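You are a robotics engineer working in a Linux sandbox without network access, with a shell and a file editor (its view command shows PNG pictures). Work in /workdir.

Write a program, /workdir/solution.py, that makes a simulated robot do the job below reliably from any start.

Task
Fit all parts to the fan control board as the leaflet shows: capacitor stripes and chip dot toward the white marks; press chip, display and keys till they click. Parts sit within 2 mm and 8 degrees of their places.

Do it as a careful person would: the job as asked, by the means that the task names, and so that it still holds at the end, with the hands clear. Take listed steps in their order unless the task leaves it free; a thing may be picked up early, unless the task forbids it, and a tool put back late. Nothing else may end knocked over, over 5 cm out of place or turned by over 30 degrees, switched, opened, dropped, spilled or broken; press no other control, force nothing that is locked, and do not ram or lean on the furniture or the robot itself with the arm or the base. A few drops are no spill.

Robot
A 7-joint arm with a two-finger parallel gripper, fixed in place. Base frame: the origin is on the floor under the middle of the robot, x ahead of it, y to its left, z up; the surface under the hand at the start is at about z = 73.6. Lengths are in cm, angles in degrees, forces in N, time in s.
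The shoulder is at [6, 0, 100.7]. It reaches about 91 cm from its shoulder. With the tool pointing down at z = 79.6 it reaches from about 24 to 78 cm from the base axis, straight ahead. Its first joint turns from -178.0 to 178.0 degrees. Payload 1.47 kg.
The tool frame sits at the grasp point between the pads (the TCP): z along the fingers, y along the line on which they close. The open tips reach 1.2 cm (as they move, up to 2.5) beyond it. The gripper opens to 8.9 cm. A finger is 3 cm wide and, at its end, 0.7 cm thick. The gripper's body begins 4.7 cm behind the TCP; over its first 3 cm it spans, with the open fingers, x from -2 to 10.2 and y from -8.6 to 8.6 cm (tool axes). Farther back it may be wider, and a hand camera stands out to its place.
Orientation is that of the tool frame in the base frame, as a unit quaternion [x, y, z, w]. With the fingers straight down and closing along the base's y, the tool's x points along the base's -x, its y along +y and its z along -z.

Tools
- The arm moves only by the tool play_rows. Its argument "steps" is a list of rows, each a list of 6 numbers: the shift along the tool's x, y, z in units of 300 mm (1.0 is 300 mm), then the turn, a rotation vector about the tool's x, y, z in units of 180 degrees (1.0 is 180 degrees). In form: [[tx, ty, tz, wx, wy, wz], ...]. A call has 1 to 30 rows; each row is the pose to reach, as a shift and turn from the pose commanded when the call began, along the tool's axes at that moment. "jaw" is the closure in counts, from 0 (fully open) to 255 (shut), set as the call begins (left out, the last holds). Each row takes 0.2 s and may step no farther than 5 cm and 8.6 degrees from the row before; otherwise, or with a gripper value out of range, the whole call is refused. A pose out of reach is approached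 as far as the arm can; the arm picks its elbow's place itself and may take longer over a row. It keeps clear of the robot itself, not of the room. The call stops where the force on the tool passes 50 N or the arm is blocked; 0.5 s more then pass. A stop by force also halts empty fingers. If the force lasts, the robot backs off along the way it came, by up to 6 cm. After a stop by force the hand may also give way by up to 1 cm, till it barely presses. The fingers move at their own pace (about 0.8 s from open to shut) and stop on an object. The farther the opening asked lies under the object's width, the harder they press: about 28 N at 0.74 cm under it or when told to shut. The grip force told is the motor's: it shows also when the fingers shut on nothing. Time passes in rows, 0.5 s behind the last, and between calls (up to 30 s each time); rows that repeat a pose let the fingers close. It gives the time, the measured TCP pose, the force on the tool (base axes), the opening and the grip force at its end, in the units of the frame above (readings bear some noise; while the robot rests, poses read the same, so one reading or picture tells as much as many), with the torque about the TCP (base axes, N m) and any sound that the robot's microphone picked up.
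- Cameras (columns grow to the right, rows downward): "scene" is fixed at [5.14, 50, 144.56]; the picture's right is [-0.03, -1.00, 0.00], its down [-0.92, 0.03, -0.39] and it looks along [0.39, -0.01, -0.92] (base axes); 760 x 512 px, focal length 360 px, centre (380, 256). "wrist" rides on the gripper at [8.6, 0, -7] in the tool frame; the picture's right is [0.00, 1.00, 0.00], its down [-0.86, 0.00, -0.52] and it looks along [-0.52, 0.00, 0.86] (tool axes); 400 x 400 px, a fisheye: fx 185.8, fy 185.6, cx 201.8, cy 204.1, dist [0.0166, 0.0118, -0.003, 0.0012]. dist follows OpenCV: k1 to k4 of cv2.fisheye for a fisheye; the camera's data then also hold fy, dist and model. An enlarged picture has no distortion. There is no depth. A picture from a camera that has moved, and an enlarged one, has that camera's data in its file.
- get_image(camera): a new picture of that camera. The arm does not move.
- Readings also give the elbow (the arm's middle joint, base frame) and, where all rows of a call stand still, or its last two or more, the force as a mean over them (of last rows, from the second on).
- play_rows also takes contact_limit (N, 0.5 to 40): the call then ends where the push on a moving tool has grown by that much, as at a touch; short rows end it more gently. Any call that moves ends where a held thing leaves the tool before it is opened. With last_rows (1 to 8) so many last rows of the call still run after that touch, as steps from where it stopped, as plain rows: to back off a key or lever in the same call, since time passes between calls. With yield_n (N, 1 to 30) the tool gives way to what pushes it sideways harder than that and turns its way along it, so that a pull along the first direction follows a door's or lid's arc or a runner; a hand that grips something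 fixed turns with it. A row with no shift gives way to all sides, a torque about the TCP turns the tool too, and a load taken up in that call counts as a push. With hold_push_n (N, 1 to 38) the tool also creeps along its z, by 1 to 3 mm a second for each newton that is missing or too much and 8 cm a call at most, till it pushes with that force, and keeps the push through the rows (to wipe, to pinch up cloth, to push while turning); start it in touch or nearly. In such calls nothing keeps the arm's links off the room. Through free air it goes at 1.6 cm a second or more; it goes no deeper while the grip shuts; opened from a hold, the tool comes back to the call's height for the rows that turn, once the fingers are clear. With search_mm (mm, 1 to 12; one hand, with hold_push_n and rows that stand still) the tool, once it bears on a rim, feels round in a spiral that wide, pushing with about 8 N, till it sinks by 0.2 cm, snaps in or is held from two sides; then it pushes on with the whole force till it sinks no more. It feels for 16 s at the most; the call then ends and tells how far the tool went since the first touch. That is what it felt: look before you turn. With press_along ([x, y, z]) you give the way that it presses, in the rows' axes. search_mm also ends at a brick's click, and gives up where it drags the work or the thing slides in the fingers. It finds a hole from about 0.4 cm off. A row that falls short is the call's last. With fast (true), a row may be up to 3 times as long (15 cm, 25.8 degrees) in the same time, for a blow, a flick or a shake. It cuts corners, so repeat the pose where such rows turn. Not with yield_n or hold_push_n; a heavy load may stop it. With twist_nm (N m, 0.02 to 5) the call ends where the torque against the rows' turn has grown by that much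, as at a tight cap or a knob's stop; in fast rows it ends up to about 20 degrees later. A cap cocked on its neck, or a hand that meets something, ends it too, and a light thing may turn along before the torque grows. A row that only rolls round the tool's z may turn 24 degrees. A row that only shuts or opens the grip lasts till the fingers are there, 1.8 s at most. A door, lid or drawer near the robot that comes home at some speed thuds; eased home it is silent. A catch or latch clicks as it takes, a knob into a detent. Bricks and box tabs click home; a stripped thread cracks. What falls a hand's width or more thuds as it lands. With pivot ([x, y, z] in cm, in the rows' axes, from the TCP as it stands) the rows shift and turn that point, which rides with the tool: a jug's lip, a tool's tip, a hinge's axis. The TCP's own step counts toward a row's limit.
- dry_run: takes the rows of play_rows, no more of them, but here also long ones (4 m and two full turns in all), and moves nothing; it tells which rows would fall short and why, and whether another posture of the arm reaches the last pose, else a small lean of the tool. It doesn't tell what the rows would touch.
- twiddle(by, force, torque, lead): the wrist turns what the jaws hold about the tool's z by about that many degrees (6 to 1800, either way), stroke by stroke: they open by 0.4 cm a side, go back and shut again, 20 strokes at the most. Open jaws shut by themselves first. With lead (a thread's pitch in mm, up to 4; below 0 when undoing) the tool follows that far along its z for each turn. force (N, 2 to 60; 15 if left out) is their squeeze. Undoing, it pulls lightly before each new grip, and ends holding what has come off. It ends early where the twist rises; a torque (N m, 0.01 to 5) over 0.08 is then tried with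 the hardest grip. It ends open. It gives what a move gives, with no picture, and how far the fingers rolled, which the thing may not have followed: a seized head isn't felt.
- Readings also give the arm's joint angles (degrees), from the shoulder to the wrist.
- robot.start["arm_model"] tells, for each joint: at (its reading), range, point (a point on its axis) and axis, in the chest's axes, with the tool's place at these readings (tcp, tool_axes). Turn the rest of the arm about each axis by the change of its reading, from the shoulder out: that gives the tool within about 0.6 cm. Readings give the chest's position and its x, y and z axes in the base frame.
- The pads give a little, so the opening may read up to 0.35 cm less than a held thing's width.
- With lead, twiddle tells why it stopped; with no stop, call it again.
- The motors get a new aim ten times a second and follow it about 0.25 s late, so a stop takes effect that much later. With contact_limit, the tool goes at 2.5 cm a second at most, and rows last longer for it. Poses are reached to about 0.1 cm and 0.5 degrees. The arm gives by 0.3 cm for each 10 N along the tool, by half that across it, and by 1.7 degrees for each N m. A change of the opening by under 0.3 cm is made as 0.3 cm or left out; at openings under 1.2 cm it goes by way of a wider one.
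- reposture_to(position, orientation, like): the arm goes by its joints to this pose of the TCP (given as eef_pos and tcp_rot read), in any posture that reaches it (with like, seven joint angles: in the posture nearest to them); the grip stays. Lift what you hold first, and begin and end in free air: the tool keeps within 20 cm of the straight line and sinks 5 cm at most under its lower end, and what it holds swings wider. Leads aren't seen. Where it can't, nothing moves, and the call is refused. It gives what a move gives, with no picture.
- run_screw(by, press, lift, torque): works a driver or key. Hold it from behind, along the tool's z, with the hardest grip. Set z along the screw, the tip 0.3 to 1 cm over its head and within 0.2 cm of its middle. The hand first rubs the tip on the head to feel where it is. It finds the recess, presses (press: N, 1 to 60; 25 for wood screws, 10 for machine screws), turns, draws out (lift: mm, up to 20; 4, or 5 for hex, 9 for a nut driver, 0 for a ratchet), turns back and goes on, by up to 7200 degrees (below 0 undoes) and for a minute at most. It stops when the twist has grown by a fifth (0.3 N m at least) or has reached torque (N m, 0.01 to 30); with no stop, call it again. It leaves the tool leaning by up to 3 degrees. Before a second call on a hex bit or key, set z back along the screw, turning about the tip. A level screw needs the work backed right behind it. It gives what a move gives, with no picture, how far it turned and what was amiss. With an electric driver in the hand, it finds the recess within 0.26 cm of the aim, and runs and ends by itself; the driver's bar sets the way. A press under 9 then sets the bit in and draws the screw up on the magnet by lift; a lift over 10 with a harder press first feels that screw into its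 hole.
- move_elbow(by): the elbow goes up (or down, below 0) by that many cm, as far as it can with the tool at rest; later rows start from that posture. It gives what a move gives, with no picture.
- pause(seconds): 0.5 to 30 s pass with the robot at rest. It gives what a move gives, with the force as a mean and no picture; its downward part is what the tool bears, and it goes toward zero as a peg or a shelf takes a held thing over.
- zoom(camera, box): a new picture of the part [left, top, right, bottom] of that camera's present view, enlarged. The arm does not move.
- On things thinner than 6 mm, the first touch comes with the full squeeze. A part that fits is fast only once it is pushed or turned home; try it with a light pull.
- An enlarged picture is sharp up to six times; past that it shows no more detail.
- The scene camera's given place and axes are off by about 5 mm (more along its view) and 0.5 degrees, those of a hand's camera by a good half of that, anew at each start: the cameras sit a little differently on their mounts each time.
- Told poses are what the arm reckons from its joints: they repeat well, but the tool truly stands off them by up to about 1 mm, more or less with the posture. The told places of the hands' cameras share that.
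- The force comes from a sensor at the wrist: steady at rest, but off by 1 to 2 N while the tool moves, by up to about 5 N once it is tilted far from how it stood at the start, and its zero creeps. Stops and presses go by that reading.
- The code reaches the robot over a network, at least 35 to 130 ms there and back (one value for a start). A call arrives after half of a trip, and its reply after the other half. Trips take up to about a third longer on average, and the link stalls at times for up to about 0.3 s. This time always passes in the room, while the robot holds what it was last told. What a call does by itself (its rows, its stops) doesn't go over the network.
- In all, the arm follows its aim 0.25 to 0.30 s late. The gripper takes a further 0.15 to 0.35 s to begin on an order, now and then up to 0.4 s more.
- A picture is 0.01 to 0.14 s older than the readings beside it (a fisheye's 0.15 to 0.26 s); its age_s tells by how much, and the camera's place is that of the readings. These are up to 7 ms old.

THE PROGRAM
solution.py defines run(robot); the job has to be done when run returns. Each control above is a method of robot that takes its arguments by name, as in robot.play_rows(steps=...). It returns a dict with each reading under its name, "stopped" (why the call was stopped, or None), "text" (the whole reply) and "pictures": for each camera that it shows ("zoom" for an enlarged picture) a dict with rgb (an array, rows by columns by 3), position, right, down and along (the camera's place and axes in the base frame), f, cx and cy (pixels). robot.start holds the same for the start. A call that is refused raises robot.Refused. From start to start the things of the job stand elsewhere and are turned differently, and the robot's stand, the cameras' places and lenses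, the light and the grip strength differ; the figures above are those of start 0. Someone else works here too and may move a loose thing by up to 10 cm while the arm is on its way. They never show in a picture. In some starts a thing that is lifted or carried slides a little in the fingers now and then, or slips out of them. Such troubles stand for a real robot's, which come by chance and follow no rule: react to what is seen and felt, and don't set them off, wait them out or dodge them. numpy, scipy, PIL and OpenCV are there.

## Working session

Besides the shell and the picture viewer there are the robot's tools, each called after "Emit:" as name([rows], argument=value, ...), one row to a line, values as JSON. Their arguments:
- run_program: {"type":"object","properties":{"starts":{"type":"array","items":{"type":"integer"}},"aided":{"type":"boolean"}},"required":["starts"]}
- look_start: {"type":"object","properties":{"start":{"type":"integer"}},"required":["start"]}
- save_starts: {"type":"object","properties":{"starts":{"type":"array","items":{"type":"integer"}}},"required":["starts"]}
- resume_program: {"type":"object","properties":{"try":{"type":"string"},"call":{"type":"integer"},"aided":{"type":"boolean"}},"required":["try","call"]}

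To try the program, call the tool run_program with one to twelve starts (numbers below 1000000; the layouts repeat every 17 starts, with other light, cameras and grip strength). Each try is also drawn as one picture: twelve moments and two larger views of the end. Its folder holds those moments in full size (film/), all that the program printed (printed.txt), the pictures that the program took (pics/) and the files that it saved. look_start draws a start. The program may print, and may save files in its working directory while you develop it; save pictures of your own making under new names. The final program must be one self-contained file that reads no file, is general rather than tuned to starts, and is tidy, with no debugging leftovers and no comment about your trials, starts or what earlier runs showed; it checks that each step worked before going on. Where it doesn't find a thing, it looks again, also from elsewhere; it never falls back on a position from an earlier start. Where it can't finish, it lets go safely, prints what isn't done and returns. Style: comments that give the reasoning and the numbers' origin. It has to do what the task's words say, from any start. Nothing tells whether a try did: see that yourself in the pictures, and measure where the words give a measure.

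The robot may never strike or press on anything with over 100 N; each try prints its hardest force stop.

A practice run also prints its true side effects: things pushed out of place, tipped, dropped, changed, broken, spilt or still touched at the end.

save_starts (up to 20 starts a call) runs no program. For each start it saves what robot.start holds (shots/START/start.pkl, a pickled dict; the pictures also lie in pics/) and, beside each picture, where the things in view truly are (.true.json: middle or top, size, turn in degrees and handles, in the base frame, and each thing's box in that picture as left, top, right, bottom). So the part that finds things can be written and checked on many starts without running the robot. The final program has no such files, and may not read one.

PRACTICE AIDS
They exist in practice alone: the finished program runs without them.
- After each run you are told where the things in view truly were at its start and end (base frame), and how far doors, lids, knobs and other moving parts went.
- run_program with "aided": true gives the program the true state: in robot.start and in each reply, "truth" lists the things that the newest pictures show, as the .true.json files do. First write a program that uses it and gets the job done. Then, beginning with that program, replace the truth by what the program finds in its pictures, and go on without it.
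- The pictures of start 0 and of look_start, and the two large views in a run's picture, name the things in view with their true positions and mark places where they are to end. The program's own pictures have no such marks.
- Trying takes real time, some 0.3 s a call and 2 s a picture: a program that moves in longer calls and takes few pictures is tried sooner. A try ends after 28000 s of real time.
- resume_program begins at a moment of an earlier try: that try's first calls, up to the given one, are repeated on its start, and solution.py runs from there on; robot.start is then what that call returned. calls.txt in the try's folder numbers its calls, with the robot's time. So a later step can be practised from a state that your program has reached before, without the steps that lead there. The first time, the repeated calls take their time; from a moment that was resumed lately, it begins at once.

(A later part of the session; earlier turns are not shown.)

View /workdir/v/a.png

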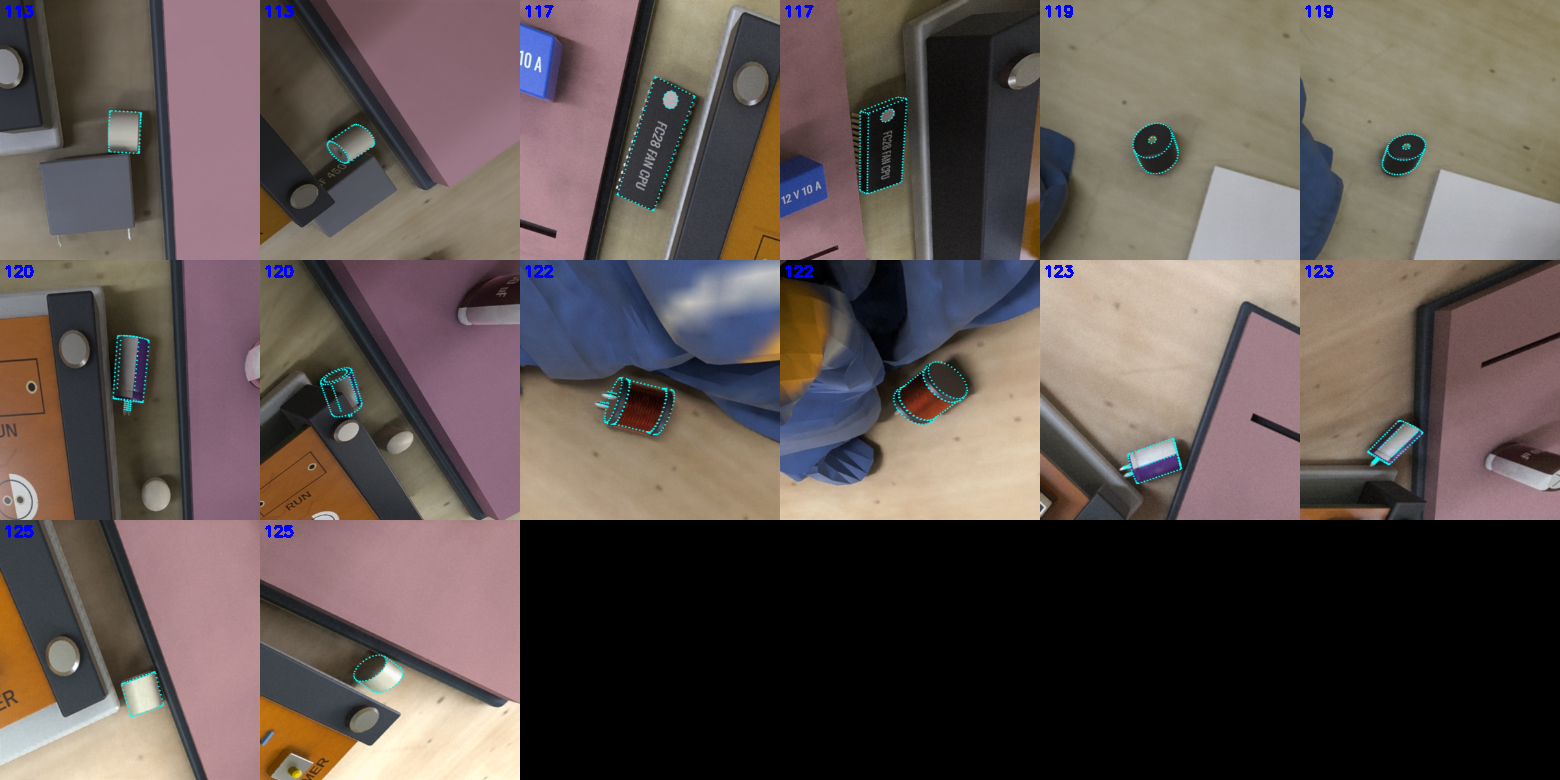

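```bash
cd /workdir && ls && wc -l src/*.py && python3 dev/lint.py; cat src/82_grips.py
```

```text
build.py
dev
pics
runs
shots
solution.py
solution_v6.py
src
src_v1
src_v2
src_v3
src_v4
src_v5
src_v6
src_v7
start0
summ.py
v
    25 src/00_head.py
   145 src/10_geometry.py
   149 src/20_models.py
   144 src/22_parts.py
   118 src/25_hand.py
   141 src/30_view.py
    79 src/40_fit.py
   228 src/45_identify.py
   187 src/50_arm.py
    42 src/55_eyes.py
   122 src/60_furniture.py
    89 src/62_board.py
   108 src/64_patches.py
   121 src/70_world.py
   299 src/80_lookout.py
   350 src/82_grips.py
   194 src/85_handler.py
   239 src/90_fitter.py
  2780 total
unused ['_', '__getattr__', '__init__', 'weight']
_c0 {'s'}
_c1 {'r', 's'}
_l1 {'r'}
_sv {'r'}
_tap {'r', 'h'}
_push {'r'}
undefined set()
long [(2788, 204), (2796, 120), (2800, 147), (2801, 162), (2808, 193), (2809, 116), (2812, 316), (2813, 368), (2816, 119), (2819, 140), (2836, 134), (2846, 115), (2847, 374), (2848, 263), (2850, 112), (2858, 175), (2861, 142), (2863, 133), (2868, 228), (2869, 131), (2879, 231), (2882, 118), (2885, 137), (2888, 140), (2889, 110), (2901, 145), (2903, 134), (2914, 148), (2917, 108)]


# ---------------------------------------------------------------------------
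# Choosing grips. A lying part is taken with the hand leaning one way and stood up with it
# leaning the other way; where no grip suits both ends, the part is set down in between.
# ---------------------------------------------------------------------------

PLAY = 0.35        # least room between an open finger and the part
CLEARANCE = 0.13   # least room between a finger and anything else
BERTH = 0.25       # and this much more around fitted parts, which tilt at a touch
HOVER = 5.0        # height from which the hand goes straight down
STEEPEST_LEAN = 66  # beyond this the wrist meets the table
TRANSFER = 2.0     # cost of picking a part up once more
LEVER_TURN = 44    # tipped this far over its own rim, a part has its pins out of the foam
# These parts are too squat to be turned far between fingers 3 cm wide. They are let go at the
# first tilt, past their balance, and tip on to the second. The third angle tells which side
# is down: flat parts go over an end, where their balance is steepest (82 and 72 degrees).
TIPPING = {**dict.fromkeys((WHITE_KEY, RED_KEY, BUZZER), [(25, 0, 0), (110, 90, 0)]),
           CHIP: [(70, 0, side) for side in (90, 270)] + [(25, 0, side) for side in (0, 180)],
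           DISPLAY: [(55, 0, side) for side in (90, 270)] + [(25, 0, side) for side in (0, 180)]}
Grip = namedtuple("Grip", "cost tool width")  # tool: its pose in the part's frame
# A pose of the part, and for each grip direction how deep the fingers can go and at what cost.
Place = namedtuple("Place", "pose depths costs")


@lru_cache(maxsize=4)
class Grips:
    """All ways to pinch a shape: directions x offsets across the fingers x depths of the tips.

    Offsets and depths count from the part's middle.
    """

    OFFSETS, DEPTHS = np.arange(-1.2, 1.21, 0.3), np.arange(-1.2, 1.31, 0.05)

    def __init__(self, shape, roll):
        """roll: the direction of the first closing axis, which is free on a round part."""
        self.shape = shape
        points = shape.shell(0.25) - shape.middle
        frames = [leaning(roll + 90 + a) for a in range(0, 180, 15 if shape.round else 90)]
        rows = []
        for frame in frames + [turns(2, roll) @ turns(0, 90)] * bool(shape.foot == 0):
            axes, along = frame @ turns(1, np.arange(0, 360, 5)), points @ frame[:, 1]
            width, contacts = np.ptp(along), points[along > along.max() - 0.04]
            if shape.round and frame[2, 1] < 0.5:
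                width = 2 * shape.half[0]
                contacts = grid([0], [0], np.linspace(-0.5, 0.5, 12) * shape.height)
            rows.append((axes, self.hold_costs(contacts, axes), np.full(len(axes), width)))
        self.axes, self.costs, self.widths = map(np.concatenate, zip(*rows))
        self.least = np.minimum.accumulate(self.costs, axis=2)

    def hold_costs(self, contacts, axes):
        """A deep bite keeps the part from slipping out, a wide contact keeps it from turning."""
        across, deep = ((contacts @ axes[..., k].T)[..., None, None] for k in (0, 2))
        insets = np.minimum(np.float32(FINGER_WIDTH / 2 - np.abs(across - self.OFFSETS[:, None])),
                            np.float32(self.DEPTHS - deep)) - PAD_SETBACK
        shares = np.clip(insets / 0.15 + 0.5, 1e-6, 1)
        means = np.tensordot(shares / shares.sum(0), np.c_[contacts, (contacts ** 2).sum(1)], (0, 0))
        spread = np.sqrt(np.abs(means[..., 3] - (means[..., :3] ** 2).sum(-1)))
        off_centre = np.einsum("nkdi,ni->nkd", means[..., :3], axes[..., 0]) - self.OFFSETS[:, None]
        bite = insets.max(0)
        costs = (0.1 / np.clip(bite, 0.01, 0.9) ** 2 + 0.3 / (np.minimum(spread, 0.7) + 0.1)
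                 + 0.2 * off_centre ** 2 + 0.1 * self.DEPTHS)
        return np.where(bite > 0.13, costs, np.inf)

    def place(self, X, floor, bodies=None, easy_lean=65):
        """How deep the fingers can go with the part at X; a lean of easy_lean costs one."""
        middle, axes = apply(X, self.shape.middle), X[:3, :3] @ self.axes
        lean = angle_between(axes[..., 2], -UP)
        x, y, z = axes[:, 2].T[..., None]
        outer = self.widths[:, None] / 2 + PLAY + FINGER_END
        room = (middle[2] - floor - CLEARANCE + x * self.OFFSETS
                - np.abs(x) * FINGER_WIDTH / 2 - np.abs(y) * outer)
        able = (lean < STEEPEST_LEAN) & (np.abs(y[:, 0]) < 0.55)
        depths = np.where(able[:, None], room / np.maximum(-z, 0.1), -9)
        if bodies:
            # Grid points just inside the bodies stand for them, each as a ball that fills them.
            points = grid(spaced(4.5, 0.25), spaced(4.5, 0.25), np.arange(0.12, 4.5, 0.25))
            points[:, 2] += floor - middle[2]
            inside = -bodies.distance(points + middle, 0.5)
            shell = (inside > 0) & (inside < 0.26)
            points, margin = points[shell], inside[shell] + CLEARANCE
            for n in np.flatnonzero(able):
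                across, out, deep = (points @ axes[n]).T
                out = np.abs(out) - self.widths[n] / 2
                # The finger grows thicker 1.7 and 3.6 cm behind its tip.
                behind = np.select([out < -margin] + [out < PLAY + t + margin for t in (0.7, 1.15, 2.4)],
                                   [99, 0, 1.7, 3.6], 99)
                hit = np.abs(across - self.OFFSETS[:, None]) < FINGER_WIDTH / 2 + margin
                limits = np.where(hit, deep + behind - margin, 9).min(1, initial=9)
                depths[n] = np.minimum(depths[n], limits)
        return Place(X, depths, (lean / easy_lean) ** 2 + 4 * y[:, 0] ** 2)

    def between(self, a, b):
        """The grips that the fingers have room for at both places, cheapest first."""
        last = np.searchsorted(self.DEPTHS, np.minimum(a.depths, b.depths)) - 1
        costs = np.take_along_axis(self.least, last[..., None], 2)[..., 0]
        costs = np.where(last < 0, np.inf, costs + (a.costs + b.costs)[:, None])
        for n in np.argsort(costs.min(1))[:np.isfinite(costs).any(1).sum()]:
            k, width = costs[n].argmin(), self.widths[n]
            depth = self.DEPTHS[self.costs[n, k, :last[n, k] + 1].argmin()]
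            tool = (pose(self.shape.middle, self.axes[n])
                    @ pose([self.OFFSETS[k], 0, depth - tip_reach(width)]))
            for side in (0, 180):
                yield Grip(costs[n, k], tool @ spin(side), width)


def effort(tool, width, bodies, margin=0.15):
    """The strain of working at a tool pose and above it; infinite if the arm can't.

    Plans keep a margin, which small errors may use up later.
    """
    total, joints = 0.0, None
    for T in (raised(tool, HOVER), tool):
        joints, strain = best_posture(T, like=joints)
        if strain > 3.5 - 8 * margin:
            return np.inf
        gap = body_gap(bodies, T, width + 2 * PLAY, joints)
        if gap < 0.25 + margin or any(finger_gap(bodies, T, width + play) < margin - 0.2
                                      for play in (0, 2 * PLAY)):
            return np.inf
        total += 0.4 * strain + 0.2 / gap
    return total


def sliding_axes(tool):
    """Level along the pads, across them, and upward along them."""
    y = tool[:3, 1]
    z = unit(UP - y * y[2])
    return np.c_[np.cross(y, z), y, z]


def tipped(tool, width, angle):
    """The tool tipped sideways over a finger's lowest corner; toward its y if above zero."""
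    corners = apply(tool, grid([-FINGER_WIDTH / 2, FINGER_WIDTH / 2],
                               [np.sign(angle) * (width / 2 + FINGER_END)], [tip_reach(width)]))
    corner = corners[corners[:, 2].argmin()]
    return pose(corner, rot(-angle * sliding_axes(tool)[:, 0])) @ pose(-corner) @ tool


class Planner:
    """Plans the next move of one loose part toward its seat."""

    def __init__(self, world, thing, seat, tried=()):
        """tried: the tool's poses at earlier picks of this part."""
        self.world, self.thing, self.tried = world, thing, tried
        self.bodies, self.pad = world.bodies(berth=BERTH), world.foam_under(thing)
        self.floor = world.floor(thing.centre)[0] if self.pad is None else self.pad[2, 3] + FOAM_HEIGHT
        shape, X = thing.shape, thing.pose
        roll = round(heading(X[2]) + 90) if shape.round and abs(X[2, 2]) < 0.98 else 0
        self.grips = Grips(shape, roll)
        self.seats = [world.board @ pose(seat) @ spin(a) for a in range(0, 360, shape.period or 90)]
        steady = 25 if shape is CHIP else 9.5  # on its side, the chip falls over its own legs
        # A drum lies on any line of its side; those under a closing axis are the useful ones.
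        self.rests = [X @ spin(heading(X[2]) - 15 * round(heading(X[2]) / 15) - roll)
                      if shape.round and abs(X[2, 2]) < 0.1 else X
                      for X, upset in shape.rests
                      if (upset > steady or shape.round) and (shape.pins or X[2, 2] > -0.9)]
        self.releases = list(self.rests)

        def tilted(angle, side):
            axes = turns(0, -angle) @ turns(2, side - roll)
            return pose(-UP * (shape.shell(0.25) @ axes[2]).min(), axes)

        for release, rest, side in TIPPING.get(shape, ()):
            self.releases.append(tilted(release, side))
            self.rests.append(tilted(rest, side))

    def effort(self, tool, width):
        """What has been tried before costs extra, so that a failure is not simply repeated."""
        repeats = sum(norm((tool - T)[:3, 3]) < 1.5 and norm(rotvec(tool @ inv(T))) < 12
                      for T in self.tried)
        return effort(tool, width, self.bodies) + 1.5 * repeats

    def best_grip(self, a, b, fixed):
        """The best grip between two places; the arm is only tried at the fixed ones."""
        best = Grip(np.inf, None, None)
        ground = Bodies([(pose(), TABLE.hull)])
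        for grip in self.grips.between(a, b):
            if grip.cost + 0.2 >= best.cost:
                break
            cost = grip.cost
            for place in (a, b):
                tool = place.pose @ grip.tool
                if any(place is other for other in fixed):
                    cost += self.effort(tool, grip.width) if cost < best.cost else 0
                elif ground.distance(apply(tool, hand_points(4.0)[1])).min() < 0.8:
                    cost = np.inf
            best = min(best, grip._replace(cost=cost), key=lambda entry: entry.cost)
        return best

    def plan(self):
        """The grip to take, and the pose to set the part down in (None: it goes to its seat).

        Flat parts can only be turned over if they are let go a little above the table.
        """
        drops = (0.0, 0.7, 2.4) if self.tried else (0.0, 0.7)
        plans = [plan for plan in map(self.search, drops) if plan]
        return min(plans, key=lambda plan: plan[0])[1:] if plans else self.haul()

    def search(self, drop):
        """The cheapest way, with up to two stops: its cost, first grip and first stop."""
        thing, grips = self.thing, self.grips
        # The tips may graze the foam, which gives half as much bite again on a chip.
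        on_foam = abs(self.floor - self.world.table[2, 3] - FOAM_HEIGHT) < 0.01
        start = grips.place(thing.pose, self.floor - 0.1 * on_foam, self.bodies)
        lift = 0.1 * (thing.shape in CLICKING)  # these are let go before they are home
        fixed = [start] + [grips.place(raised(X, lift), self.world.board[2, 3], self.bodies, 38)
                           for X in self.seats]
        sources = fixed + [grips.place(X, 0.0) for X in self.rests]
        places = fixed + [grips.place(raised(X, drop), 0.0) for X in self.releases]
        first_rest = len(fixed)

        def toll(i, j):
            """A drum that is put down rolled tends to roll back, so that is not tried for long."""
            a, b = sources[i].pose[2, :3], places[j].pose[2, :3]
            rolled = thing.shape.round and np.hypot(a[2], b[2]) < 0.1 and angle_between(a, b) > 10
            return TRANSFER + rolled * (1 + 2 * len(self.tried))

        @lru_cache(maxsize=None)
        def hoped(i, j):
            return next(grips.between(sources[i], places[j]), Grip(np.inf, None, None)).cost

        @lru_cache(maxsize=None)
        def proven(i, j):
            return self.best_grip(sources[i], places[j], fixed)

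        # Best first: a way is costed by the fingers alone, and by the arm only once it leads.
        queue = [(0.0, False, (0,))]
        for _ in range(400):
            if not queue:
                break
            cost, checked, way = heappop(queue)
            legs = list(zip(way, way[1:]))
            if np.isinf(cost):
                break
            if not 0 < way[-1] < first_rest:
                for j in range(1 if legs or thing.roll_known else first_rest,
                               len(places) if len(legs) < 2 else first_rest):
                    heappush(queue, (cost + toll(way[-1], j) + hoped(way[-1], j), False, (*way, j)))
            elif not checked:
                heappush(queue, (sum(toll(*leg) + proven(*leg).cost for leg in legs), True, way))
            elif len(legs) == 1:
                return cost, proven(*legs[0]), None
            else:
                release, rest = places[way[1]].pose, sources[way[1]].pose
                first, second = proven(*legs[0]), proven(*legs[1])
                second = second._replace(tool=inv(release) @ rest @ second.tool)
                target = self.stage(release, [first, second])
                if target is not None:
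                    return cost + 4 * drop, first, target
        return None

    def pinches(self):
        """Grips with level jaws on whatever faces, edges or rims lie opposite each other."""
        thing = self.thing
        shape, room = thing.shape, thing.centre[2] - self.floor - CLEARANCE
        points = shape.shell(0.12)
        on_pin, points = points[:, 2] < -0.1, apply(thing.pose, points) - thing.centre
        first = heading(thing.pose[:3, np.abs(thing.pose[2, :3]).argmin()])
        for azimuth, lean, offset, short in product(
                first + np.arange(0, 360, 10), range(0, 51, 5), Grips.OFFSETS, (0, 0.3, 0.6)):
            axes = leaning(azimuth, lean)
            x, _, z = axes[2]
            depth = (room + x * (offset - FINGER_WIDTH / 2)) / -z - short
            across, out, deep = (points @ axes).T
            inset = np.minimum(FINGER_WIDTH / 2 - np.abs(across - offset), depth - deep)
            low, high = out[inset > -0.15].min(initial=0), out[inset > -0.15].max(initial=0)
            a, b = ((np.abs(out - end) < 0.03) & (inset > 0.25) for end in (low, high))
            if a.any() and b.any() and high - low > 1:
                skew = np.hypot(across[a, None] - across[b], deep[a, None] - deep[b]).min()
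                cost = (10 * skew / (high - low) + 0.4 / min(inset[a].max(), inset[b].max())
                        + 0.5 * abs(across[a | b].mean()) + on_pin[a | b].any() + (lean / 65) ** 2)
                tool = (inv(thing.pose) @ pose(thing.centre, axes)
                        @ pose([offset, (low + high) / 2, depth - tip_reach(high - low)]))
                yield from (Grip(cost, tool @ spin(side), high - low) for side in (0, 180))

    def haul(self):
        """A part too far out or too hemmed in is first fetched, as it lies, to an open spot."""
        thing, best = self.thing, Grip(7.0, None, None)
        for grip in sorted(self.pinches(), key=lambda entry: entry.cost):
            if grip.cost < best.cost:
                cost = grip.cost + self.effort(thing.pose @ grip.tool, grip.width)
                best = min(best, grip._replace(cost=cost), key=lambda entry: entry.cost)
        return best, self.parking(best)

    def parking(self, grip):
        """An open spot for the part, as it lies, that the arm can serve with a grip."""
        X = self.thing.pose
        lowest = apply(X, self.thing.shape.shell(0.25))[:, 2].min()
        target = self.stage(raised(X, -lowest), [grip]) if grip.width else None
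        if target is None:
            raise Trouble(f"no grip suits the {self.thing.shape.name}")
        return target

    def lever(self):
        """For a part that sticks in the foam: a grip with the tips on the foam, and the angle by
        which the hand has room to tip it over.

        Tipped along the slits and toward the middle of the pad, it moves the pad least.
        """
        shape, X, pad = self.thing.shape, self.thing.pose, self.pad
        best = (np.inf, None, 0)
        for yaw, lean, twist, side in product(range(0, 360, 15 if shape.round else 90),
                                              (0, 5, 10, 20), (0, 180), (-1, 1)):
            axes = leaning(heading((pad if shape.round else X)[:3, 0]) + yaw, lean)
            width = np.ptp(apply(X, shape.shell(0.25)) @ axes[:, 1])
            # A leaning finger bites deepest next to its lower corner.
            tool = (pose([*self.thing.centre[:2], self.floor + 0.5 * axes[2, 0]], axes)
                    @ pose([min(lean, 1), 0, -tip_reach(width)]) @ spin(twist))
            way = side * tool[:3, 1]
            cost = lean / 4 + 3 * abs(way @ pad[:3, 1]) + 0.1 * way @ (X - pad)[:3, 3]
            for angle in np.array([1, 0, 0.5]) * side * LEVER_TURN:
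                if cost < best[0]:
                    cost += self.effort(raised(tipped(tool, width, angle), 0.3), width)
            best = min(best, (cost, Grip(cost, inv(X) @ tool, width), side * LEVER_TURN),
                       key=lambda entry: entry[0])
        if np.isinf(best[0]):
            raise Trouble("it sticks in the foam, and there is no room to lever it out")
        return best[1:]

    @cached_property
    def free_spots(self):
        """Open places on the table, well within reach and away from its edge, best first."""
        world = self.world
        spots = table_plan(world, 2.0)[3:-3, 3:-3].reshape(-1, 3)
        reach = norm((spots - SHOULDER)[:, :2], axis=1)
        spots = spots[(reach > 36) & (reach < 66)]
        above = Bodies(world.furniture()[1:] + world.loose())
        room = above.distance(spots + 0.3 * UP, 8.0)
        merit = room - 0.08 * norm(spots - self.thing.centre, axis=1) - 99 * (room < 3.5)
        found = []
        while len(found) < 10 and merit.max() > -50:
            found.append(spots[merit.argmax()])
            merit[norm(spots - found[-1], axis=1) < 6] = -99
        return found

    def stage(self, rest, grips):
        """A pose on the table, in the given rest, at which the arm can work with all the grips."""
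        best = (np.inf, None)
        for rank, spot in enumerate(self.free_spots):
            for yaw in range(0, 360, 20):
                X = spin(yaw) @ rest
                X[:3, 3] += spot - apply(X, self.thing.shape.middle) * [1, 1, 0]
                cost = 0.1 * rank
                for grip in grips:
                    cost += effort(X @ grip.tool, grip.width + 1, self.bodies) if cost < best[0] else 0
                best = min(best, (cost, X), key=lambda entry: entry[0])
            if best[0] < 0.1 * rank + 0.5 * len(grips):
                break
        return best[1]
```

```bash
cd /workdir && cat src/85_handler.py src/90_fitter.py
```

```text
# ---------------------------------------------------------------------------
# Picking up and setting down
# ---------------------------------------------------------------------------

SQUEEZE = 0.75  # the opening is asked this far under the part's width, which gives about 20 N


def above(tool, height):
    """The tool drawn up along its pads, so that the fingers keep clear of the part between them."""
    return pose(sliding_axes(tool)[:, 2] * height) @ tool


def fit_held(shape, X, views, axes, forced):
    """The pose of a part between the pads, from a picture and the pose that it had before.

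    One picture tells little of distance and tilt, so each change has to be paid for with
    edges that it explains. A carried part may sink a little; only a forced one turns much.
    """
    middle = apply(X, shape.middle)
    poses = [refine(shape, X, views, [0.1, 0.1, 0.003, 0.1, 0.1, 0.5],
                    rot(swing(UP, middle - views[0].eye)))]
    poses += [refine(shape, pose(axes[:, 2] * z) @ X, views, [0.03, 0.05, 0.15, 0.3, 1, 0.3], axes)
              for z in (0, -0.25, -0.5)]
    poses += [refine(shape, pose(middle + axes @ [x, 0, z], rot(axes[:, 1] * turn)) @ pose(-middle) @ X,
                     views, [0.15, 0.03, 0.15, 0.5, 8, 0.5], axes, reach=0.15)
              for x, z, turn in product((-0.3, 0, 0.3), (-0.3, 0, 0.3), (-15, 0, 15))]
    marks = [edge_marks(shape, Y, views) for Y in poses]
    most = max(1, *(lengths.sum() for _, lengths in marks))
    merits = [(support - 0.3) @ lengths / most - 0.03 * (Y is not poses[0])
              - np.abs((apply(Y, shape.middle) - middle) @ axes) @ [0.25, 0, 0.07]
              - norm(rotvec(Y @ inv(X))) / (400 if forced else 130)
              for Y, (support, lengths) in zip(poses, marks)]
    return poses[np.argmax(merits)]


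class Handler:
    """Takes a part, keeps track of how it sits in the fingers, and lets it go."""

    def __init__(self, lookout):
        self.lookout, self.arm, self.eyes = lookout, lookout.arm, lookout.eyes
        self.shape = self.grip = None  # of the held part
        self.picks = []                # the tool's poses each time that this part was picked up
        self.stuck = []                # where parts would not come out of the foam

    @property
    def world(self):
        return self.lookout.world

    @property
    def load_pose(self):
        return self.arm.tool @ inv(self.grip.tool)

    def opening(self, tool, width, bodies):
        """The widest of a few openings for which the fingers have room to spare."""
        needed = min(CLEARANCE, finger_gap(bodies, tool, width + 2 * PLAY)) - 0.05
        plays = [p for p in (0.8, 0.55) if all(finger_gap(bodies, tool, width + 2 * q) > needed
                                               for q in (0.6, p + 0.2))]
        return width + 2 * max(plays, default=PLAY)

    def lower(self, tool, pace=2.5):
        if not self.arm.move(tool, pace=pace, contact_limit=6):
            raise Trouble(f"stopped on the way down ({self.arm.stopped})")

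    def confirm(self, thing):
        """Checks that a part still lies in front of the fingers, and corrects its place."""
        shape, others = thing.shape, self.world.bodies()
        views = [self.eyes.look(thing.centre, shape.radius + 1)]
        X = refine(shape, thing.pose, views, [0.15, 0.15, 0.01, 0.01, 0.01, 3], others=others)
        if rate(shape, X, views, others) < 0.8 * LIKELY and edge_support(shape, X, views, others) < SURE:
            raise Trouble("it is not where it was seen")
        thing.pose = X

    def grasp(self, thing, grip, squeeze=SQUEEZE):
        arm, bodies = self.arm, self.world.bodies(berth=BERTH)
        opening = self.opening(thing.pose @ grip.tool, grip.width, bodies)
        self.picks.append(thing.pose @ grip.tool)
        arm.set_width(opening)
        self.lookout.go(above(self.picks[-1], HOVER))
        self.confirm(thing)
        tool = self.picks[-1] = thing.pose @ grip.tool
        arm.zero = arm.force
        self.lower(above(tool, 2.5))
        self.lower(above(tool, 0.4))
        arm.move(tool, pace=0.15, contact_limit=3)
        arm.set_width(grip.width - squeeze)
        if abs(arm.width - grip.width) > 0.4:
            arm.set_width(opening)
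            raise Trouble("the fingers missed it")
        self.shape, self.grip = thing.shape, grip._replace(width=arm.width)
        # The fingers centre the part; along the pads it stays where it lay.
        offset = apply(inv(tool), arm.tool[:3, 3]) * [1, 0, 1]
        self.note_load(arm.tool @ pose(-offset) @ inv(grip.tool))

    def draw_out(self, pad):
        """Lifts the held part's pins out of the foam.

        Beside a slit they stick, and the pad (2.4 N, half that by its edge) comes along. It is
        then set back, and all that it may have shifted has to be found anew.
        """
        arm, world = self.arm, self.world
        for height in (0.7, 1.4):
            arm.shift(0.7 * UP, pace=0.3)
            arm.settle()
            if arm.bearing < -0.8:
                arm.shift(-height * UP, pace=0.3, contact_limit=4)
                self.stuck.append(self.load_pose[:3, 3])
                self.let_go()
                world.things = [t for t in world.things if norm((t.pose - pad)[:3, 3]) > 18]
                raise Setback("it sticks in the foam")

    def pry(self, turn):
        """Tips the held part over, bearing on the pad with 10 N. Held flat, it has to follow."""
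        arm = self.arm
        for angle in [0] + [turn / 11] * 11:
            if arm.width > self.grip.width - 0.25:
                give = pose(GIVE * (arm.force - arm.zero - 10 * UP))
                arm.move(give @ tipped(arm.tool, arm.width, angle))
        arm.ease()

    def pick_up(self, thing, place, elsewhere):
        """Lifts a part; gives the pose to set it down in, or None if it can go to its place."""
        planner = Planner(self.world, thing, place, self.picks)
        stuck = planner.pad is not None and any(norm(thing.centre - spot) < 2.5 for spot in self.stuck)
        if stuck:
            grip, turn = planner.lever()
            rest = planner.parking(grip)
            self.grasp(thing, grip, squeeze=grip.width)
            self.pry(turn)
        else:
            grip, rest = planner.haul() if elsewhere else planner.plan()
            self.grasp(thing, grip)
        if planner.pad is not None:
            self.draw_out(planner.pad)
        self.lift(forced=stuck)
        return rest

    def lift(self, forced=False):
        arm = self.arm
        arm.shift(UP, pace=0.3, rest=0)
        arm.shift(UP * (self.picks[-1][2, 3] + HOVER - arm.tool[2, 3]))
        self.look_at_load(forced)

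    def note_load(self, X):
        self.grip = self.grip._replace(tool=inv(X) @ self.arm.tool)
        self.arm.load = apply(inv(self.grip.tool), self.shape.shell(0.6))

    def note_empty(self):
        self.shape, self.arm.load = None, np.zeros((0, 3))

    def holding(self):
        """Empty fingers go on shutting, and their force dies away."""
        self.arm.settle()
        if self.shape and (self.arm.grip_force < 3 or self.arm.width < 0.3):
            self.note_empty()
            self.lookout.expect_at(self.arm.tip)
        return self.shape is not None

    def look_at_load(self, forced=False):
        """Measures how the held part sits; it may have slid or turned between the pads."""
        if not self.holding():
            raise Trouble("it slipped out of the fingers")
        shape, X = self.shape, self.load_pose
        views = [self.eyes.look(apply(X, shape.middle), shape.radius + 1)]
        self.note_load(fit_held(shape, X, views, sliding_axes(self.arm.tool), forced))

    def let_go(self):
        """Opens as far as there is room and draws the fingers out."""
        arm = self.arm
        self.lookout.expect_at(apply(self.load_pose, self.shape.middle), axis=self.load_pose[:3, 2])
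        self.note_empty()
        arm.set_width(self.opening(arm.tool, arm.width, self.world.bodies(berth=BERTH)))
        arm.shift(sliding_axes(arm.tool)[:, 2] * HOVER, pace=1.5)

    def release_at(self, tool):
        """Lowers the held part toward a tool pose till it touches, and lets it go."""
        if self.arm.move(raised(tool, 0.7), contact_limit=4):
            self.arm.touch(-2.7 * UP, 2.5)
        self.let_go()

    def set_down(self, X):
        self.lookout.go(raised(X @ self.grip.tool, HOVER))
        self.look_at_load()
        self.release_at(X @ self.grip.tool)

    def put_back(self):
        """Returns the held part to where it came from; failing that, to what lies below."""
        try:
            self.lookout.go(raised(self.picks[-1], HOVER))
            self.release_at(self.picks[-1])
        except Trouble:
            self.arm.shift(-40 * UP, contact_limit=3)
            self.let_go()


# ---------------------------------------------------------------------------
# Fitting. The board slides at 3 N, so a part is never rubbed over it to find its holes:
# it is borne down lightly, and lifted again if it does not sink.
# ---------------------------------------------------------------------------

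def aims(shape):
    """Small shifts and turns with which to try a part in its seat, likeliest first.

    A hole takes a pin from 0.1 cm off. Only a round part's roll can be several degrees out.
    """
    shifts = [0 * UP, *0.14 * ring(np.arange(0, 360, 60)), *0.26 * ring(np.arange(30, 360, 60))]
    rolls = (0, 10, -10, 20, -20) if shape.round and shape.pins else (0,)
    pairs = sorted(product(shifts, rolls), key=lambda aim: np.hypot(norm(aim[0]), aim[1] / 150))
    return [pose(shift) @ spin(roll) for shift, roll in pairs[:13]]


class Fitter(Handler):
    """Seats are poses in the board's frame, so they follow the board when it is found anew."""

    def best_seat(self, place):
        """Of the poses in which the held part fits its place, the easiest for the arm."""
        seats = [pose(place) @ spin(roll) for roll in range(0, 360, self.shape.period or 30)]
        bodies = self.world.bodies(berth=BERTH)
        efforts = [effort(self.over(seat, 0.15), self.grip.width, bodies, 0) for seat in seats]
        if np.isinf(min(efforts)):
            raise Trouble("held like this, it cannot reach its seat")
        return seats[np.argmin(efforts)]

    def over(self, seat, height):
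        """The tool's pose that holds the part at a height over a seat."""
        return raised(self.world.board @ seat @ self.grip.tool, height)

    def offset(self, seat, X):
        return apply(inv(self.world.board @ seat), X[:3, 3])

    def approach(self, place):
        """Brings the held part close over its place, wherever the board now stands; gives the seat."""
        for last in (False, True):
            seat = self.best_seat(place)
            self.lookout.go(self.over(seat, HOVER))
            self.look_at_load()
            if self.lookout.track_board(place, [(self.load_pose, self.shape.hull)]) or last:
                break
            self.lookout.locate_board()
        self.lower(self.over(seat, 1.6))
        self.look_at_load()
        self.best_seat(place)  # it may have slid on the way
        self.arm.zero = self.arm.force
        self.lower(self.over(seat, 0.9))
        return seat

    def tap(self, seat, height):
        """Bears the held part lightly down toward a height over a seat; gives the height reached."""
        self.arm.move(self.over(seat, height + 0.7), pace=0.4)
        self.arm.move(self.over(seat, height), pace=0.15)
        return self.offset(seat, self.load_pose)[2]

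    def enter(self, seat):
        """Feels the held part into its holes; tells whether it sank."""
        arm, shape = self.arm, self.shape

        def sunk():
            return rim - self.offset(seat, self.load_pose)[2]

        # A first touch beside the holes tells how high the part stands when it is not in.
        across = unit(arm.tool[:3, 1] * [1, 1, 0]) @ self.world.board[:3, :3]
        rim = self.tap(pose(0.33 * across) @ seat, 0.1 if shape.pins else 0.03)
        if shape.pins and rim < 0.2:
            arm.ease(0.7)
            rim = self.tap(pose(-0.33 * across) @ seat, 0.1)
            if rim < 0.2:
                raise Trouble("its pins are not underneath")
        rim = max(rim, 0.3)
        # Pins go in by 0.5 cm, and what has to click goes 0.25 cm before that.
        enough = 0.26 if shape.pins else 0.15
        for aim in aims(shape):
            arm.ease(0.4)
            if arm.bearing < -1.5:  # the holes hold it fast, and the board would come along
                arm.shift(-0.4 * UP)
                return True
            self.tap(seat @ aim, rim - 0.42)
            # A relay's pins are tight from the start. Others are only helped once they are part
            # way in: pushed while on the surface, a part turns between the pads.
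            if sunk() < enough and (shape is RELAY or sunk() > 0.42 * enough):
                arm.push(26 if arm.tool[2, 2] < -0.93 and not shape.round else 12,
                         lambda: sunk() > enough + 0.03 or arm.clicked)
                self.look_at_load(forced=True)
                if angle_between(self.load_pose[:3, 2], UP) > 6:
                    break
            if sunk() >= enough or arm.clicked:
                arm.ease()
                return True
        arm.ease(0.4)
        return False

    def insert(self, place):
        """Leaves the held part standing in its holes; gives its seat."""
        self.arm.clicked = False
        for _ in range(2):
            seat = self.approach(place)
            if self.enter(seat):
                self.let_go()
                return seat
            self.arm.shift(HOVER * UP)
        raise Trouble("it does not go into its holes")

    def pressing_tool(self, top):
        """A free tool pose with the shut finger tips on a point; upright if the arm allows."""
        bodies = self.world.bodies()
        for lean in (0, 12, -12, 25, -25):
            tools = [pose(top, leaning(azimuth_of(top) + yaw) @ turns(0, lean))
                     @ pose([0, -0.6 * np.sign(lean), -tip_reach(0)]) for yaw in range(0, 360, 30)]
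            efforts = [effort(T, -2 * PLAY, bodies) - min(finger_gap(bodies, T, 0), 0.6) for T in tools]
            if min(efforts) < np.inf:
                return tools[np.argmin(efforts)]
        raise Trouble("the fingers cannot get at its top")

    def check_seat(self, shape, seat):
        """The camera has to show the part standing in its seat."""
        X, others = self.world.board @ seat, self.world.bodies()
        views = [self.eyes.look(apply(X, shape.middle), shape.radius + 1)]
        Y = refine(shape, X, views, [0.1, 0.1, 0.3, 3, 3, 3], others=others, reach=0.15)
        if rate(shape, Y, views, others) < SEATED or shape.misfit(X, Y) > 15:
            raise Trouble("it does not stand in its seat")

    def press(self, shape, seat):
        """Presses a part home with the shut fingers, and checks the height of its top."""
        arm, world = self.arm, self.world
        tool = inv(world.board) @ self.pressing_tool(apply(world.board @ seat, UP * shape.height))
        self.lookout.go(raised(world.board @ tool, HOVER))
        self.lookout.track_board(seat[:3, 3], [(world.board @ seat, shape.hull)])
        self.check_seat(shape, seat)
        tool = world.board @ tool

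        def proud():
            return arm.tool[2, 3] - tool[2, 3]

        def home():
            if shape in CLICKING:
                return arm.clicked and arm.bearing > 8
            return proud() < 0.08 and arm.bearing > 22

        arm.set_width(0)
        self.lower(raised(tool, 1.6))
        self.lower(raised(tool, 0.6))
        arm.zero = arm.force
        arm.touch(-0.8 * UP)
        # Push fits take up to 35 N; the robot stops by itself at 50.
        arm.push(40, lambda: home() or proud() < -0.3)
        height = proud()
        arm.ease(0.1)
        arm.shift(HOVER * UP)
        if abs(height) > (0.1 if shape in CLICKING and not arm.clicked else 0.2):
            raise Trouble(f"after pressing, its top is {height:+.2f} cm off")

    def stands_in(self, thing, place):
        """The seat in which a part that was taken for loose already stands, if any."""
        shape = thing.shape
        for roll in range(0, 360, shape.period or 360):
            seat = pose(place) @ spin(roll)
            fits = shape.misfit(self.world.board @ seat, thing.pose) < 15 or not thing.roll_known
            if fits and np.abs(self.offset(seat, thing.pose)).max() < 0.3:
                return seat
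        return None

    def advance(self, shape, place, elsewhere):
        """Takes a part of this shape one move nearer to its place, or home.

        elsewhere: it is only moved to an open spot, where it can be seen and gripped anew.
        """
        world, thing = self.world, self.lookout.find(shape)
        # Whatever happens from here on, the part has to be looked for anew.
        world.things.remove(thing)
        self.lookout.expect_at(thing.centre)
        if shape is DISPLAY:
            # It reads the same either way up, and is taken to lie upright for the worker.
            thing.pose = same_way(thing.pose, world.board if world.on_board(thing) else world.table)
        seat = None if elsewhere else self.stands_in(thing, place)
        if seat is None:
            rest = self.pick_up(thing, place, elsewhere)
            if rest is not None:
                self.set_down(rest)
                return
            seat = self.insert(place)
        self.press(shape, seat)
        world.fitted[place], world.patches, self.picks = (shape, seat), [], []

    def recover(self):
        """Gets the hand clear and empty. After a trouble on the board, that is checked over."""
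        arm, world = self.arm, self.world
        at_board = (np.abs(apply(inv(world.board), arm.tip)) < [*BOARD.half, 10]).all()
        if arm.tip[2] < world.board[2, 3] + HOVER - 1:
            arm.shift(HOVER * UP)
        if self.holding():
            self.put_back()
        if at_board:
            with suppress(*FAULTS):
                self.lookout.review()

    def prepare(self):
        for _ in range(3):
            try:
                self.lookout.discover()
                self.lookout.calibrate()
                self.lookout.survey()
                return True
            except FAULTS as trouble:
                print(f"Looking around: {trouble}")
        return False

    def work(self):
        """Follows the leaflet as far as it can; gives the seats that stay open."""
        if not self.prepare():
            return SEATS
        world, moves, troubles = self.world, Counter(), 0
        while world.open_seats():
            shape, place = world.open_seats()[0]
            moves[place] += 1
            if moves[place] > 18 or troubles > 6:
                break
            try:
                self.advance(shape, place, elsewhere=troubles in (2, 5))
                troubles = 0
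                if not world.open_seats():
                    self.lookout.review()
            except FAULTS as trouble:
                print(f"{shape.name}: {trouble}")
                troubles += getattr(trouble, "weight", 1)
                self.recover()
        return world.open_seats()


def run(robot):
    arm = Arm(robot)
    left = Fitter(Lookout(arm, Eyes(arm))).work()
    print("Not fitted: " + ", ".join(shape.name for shape, _ in left) if left
          else "All parts are fitted.")
```

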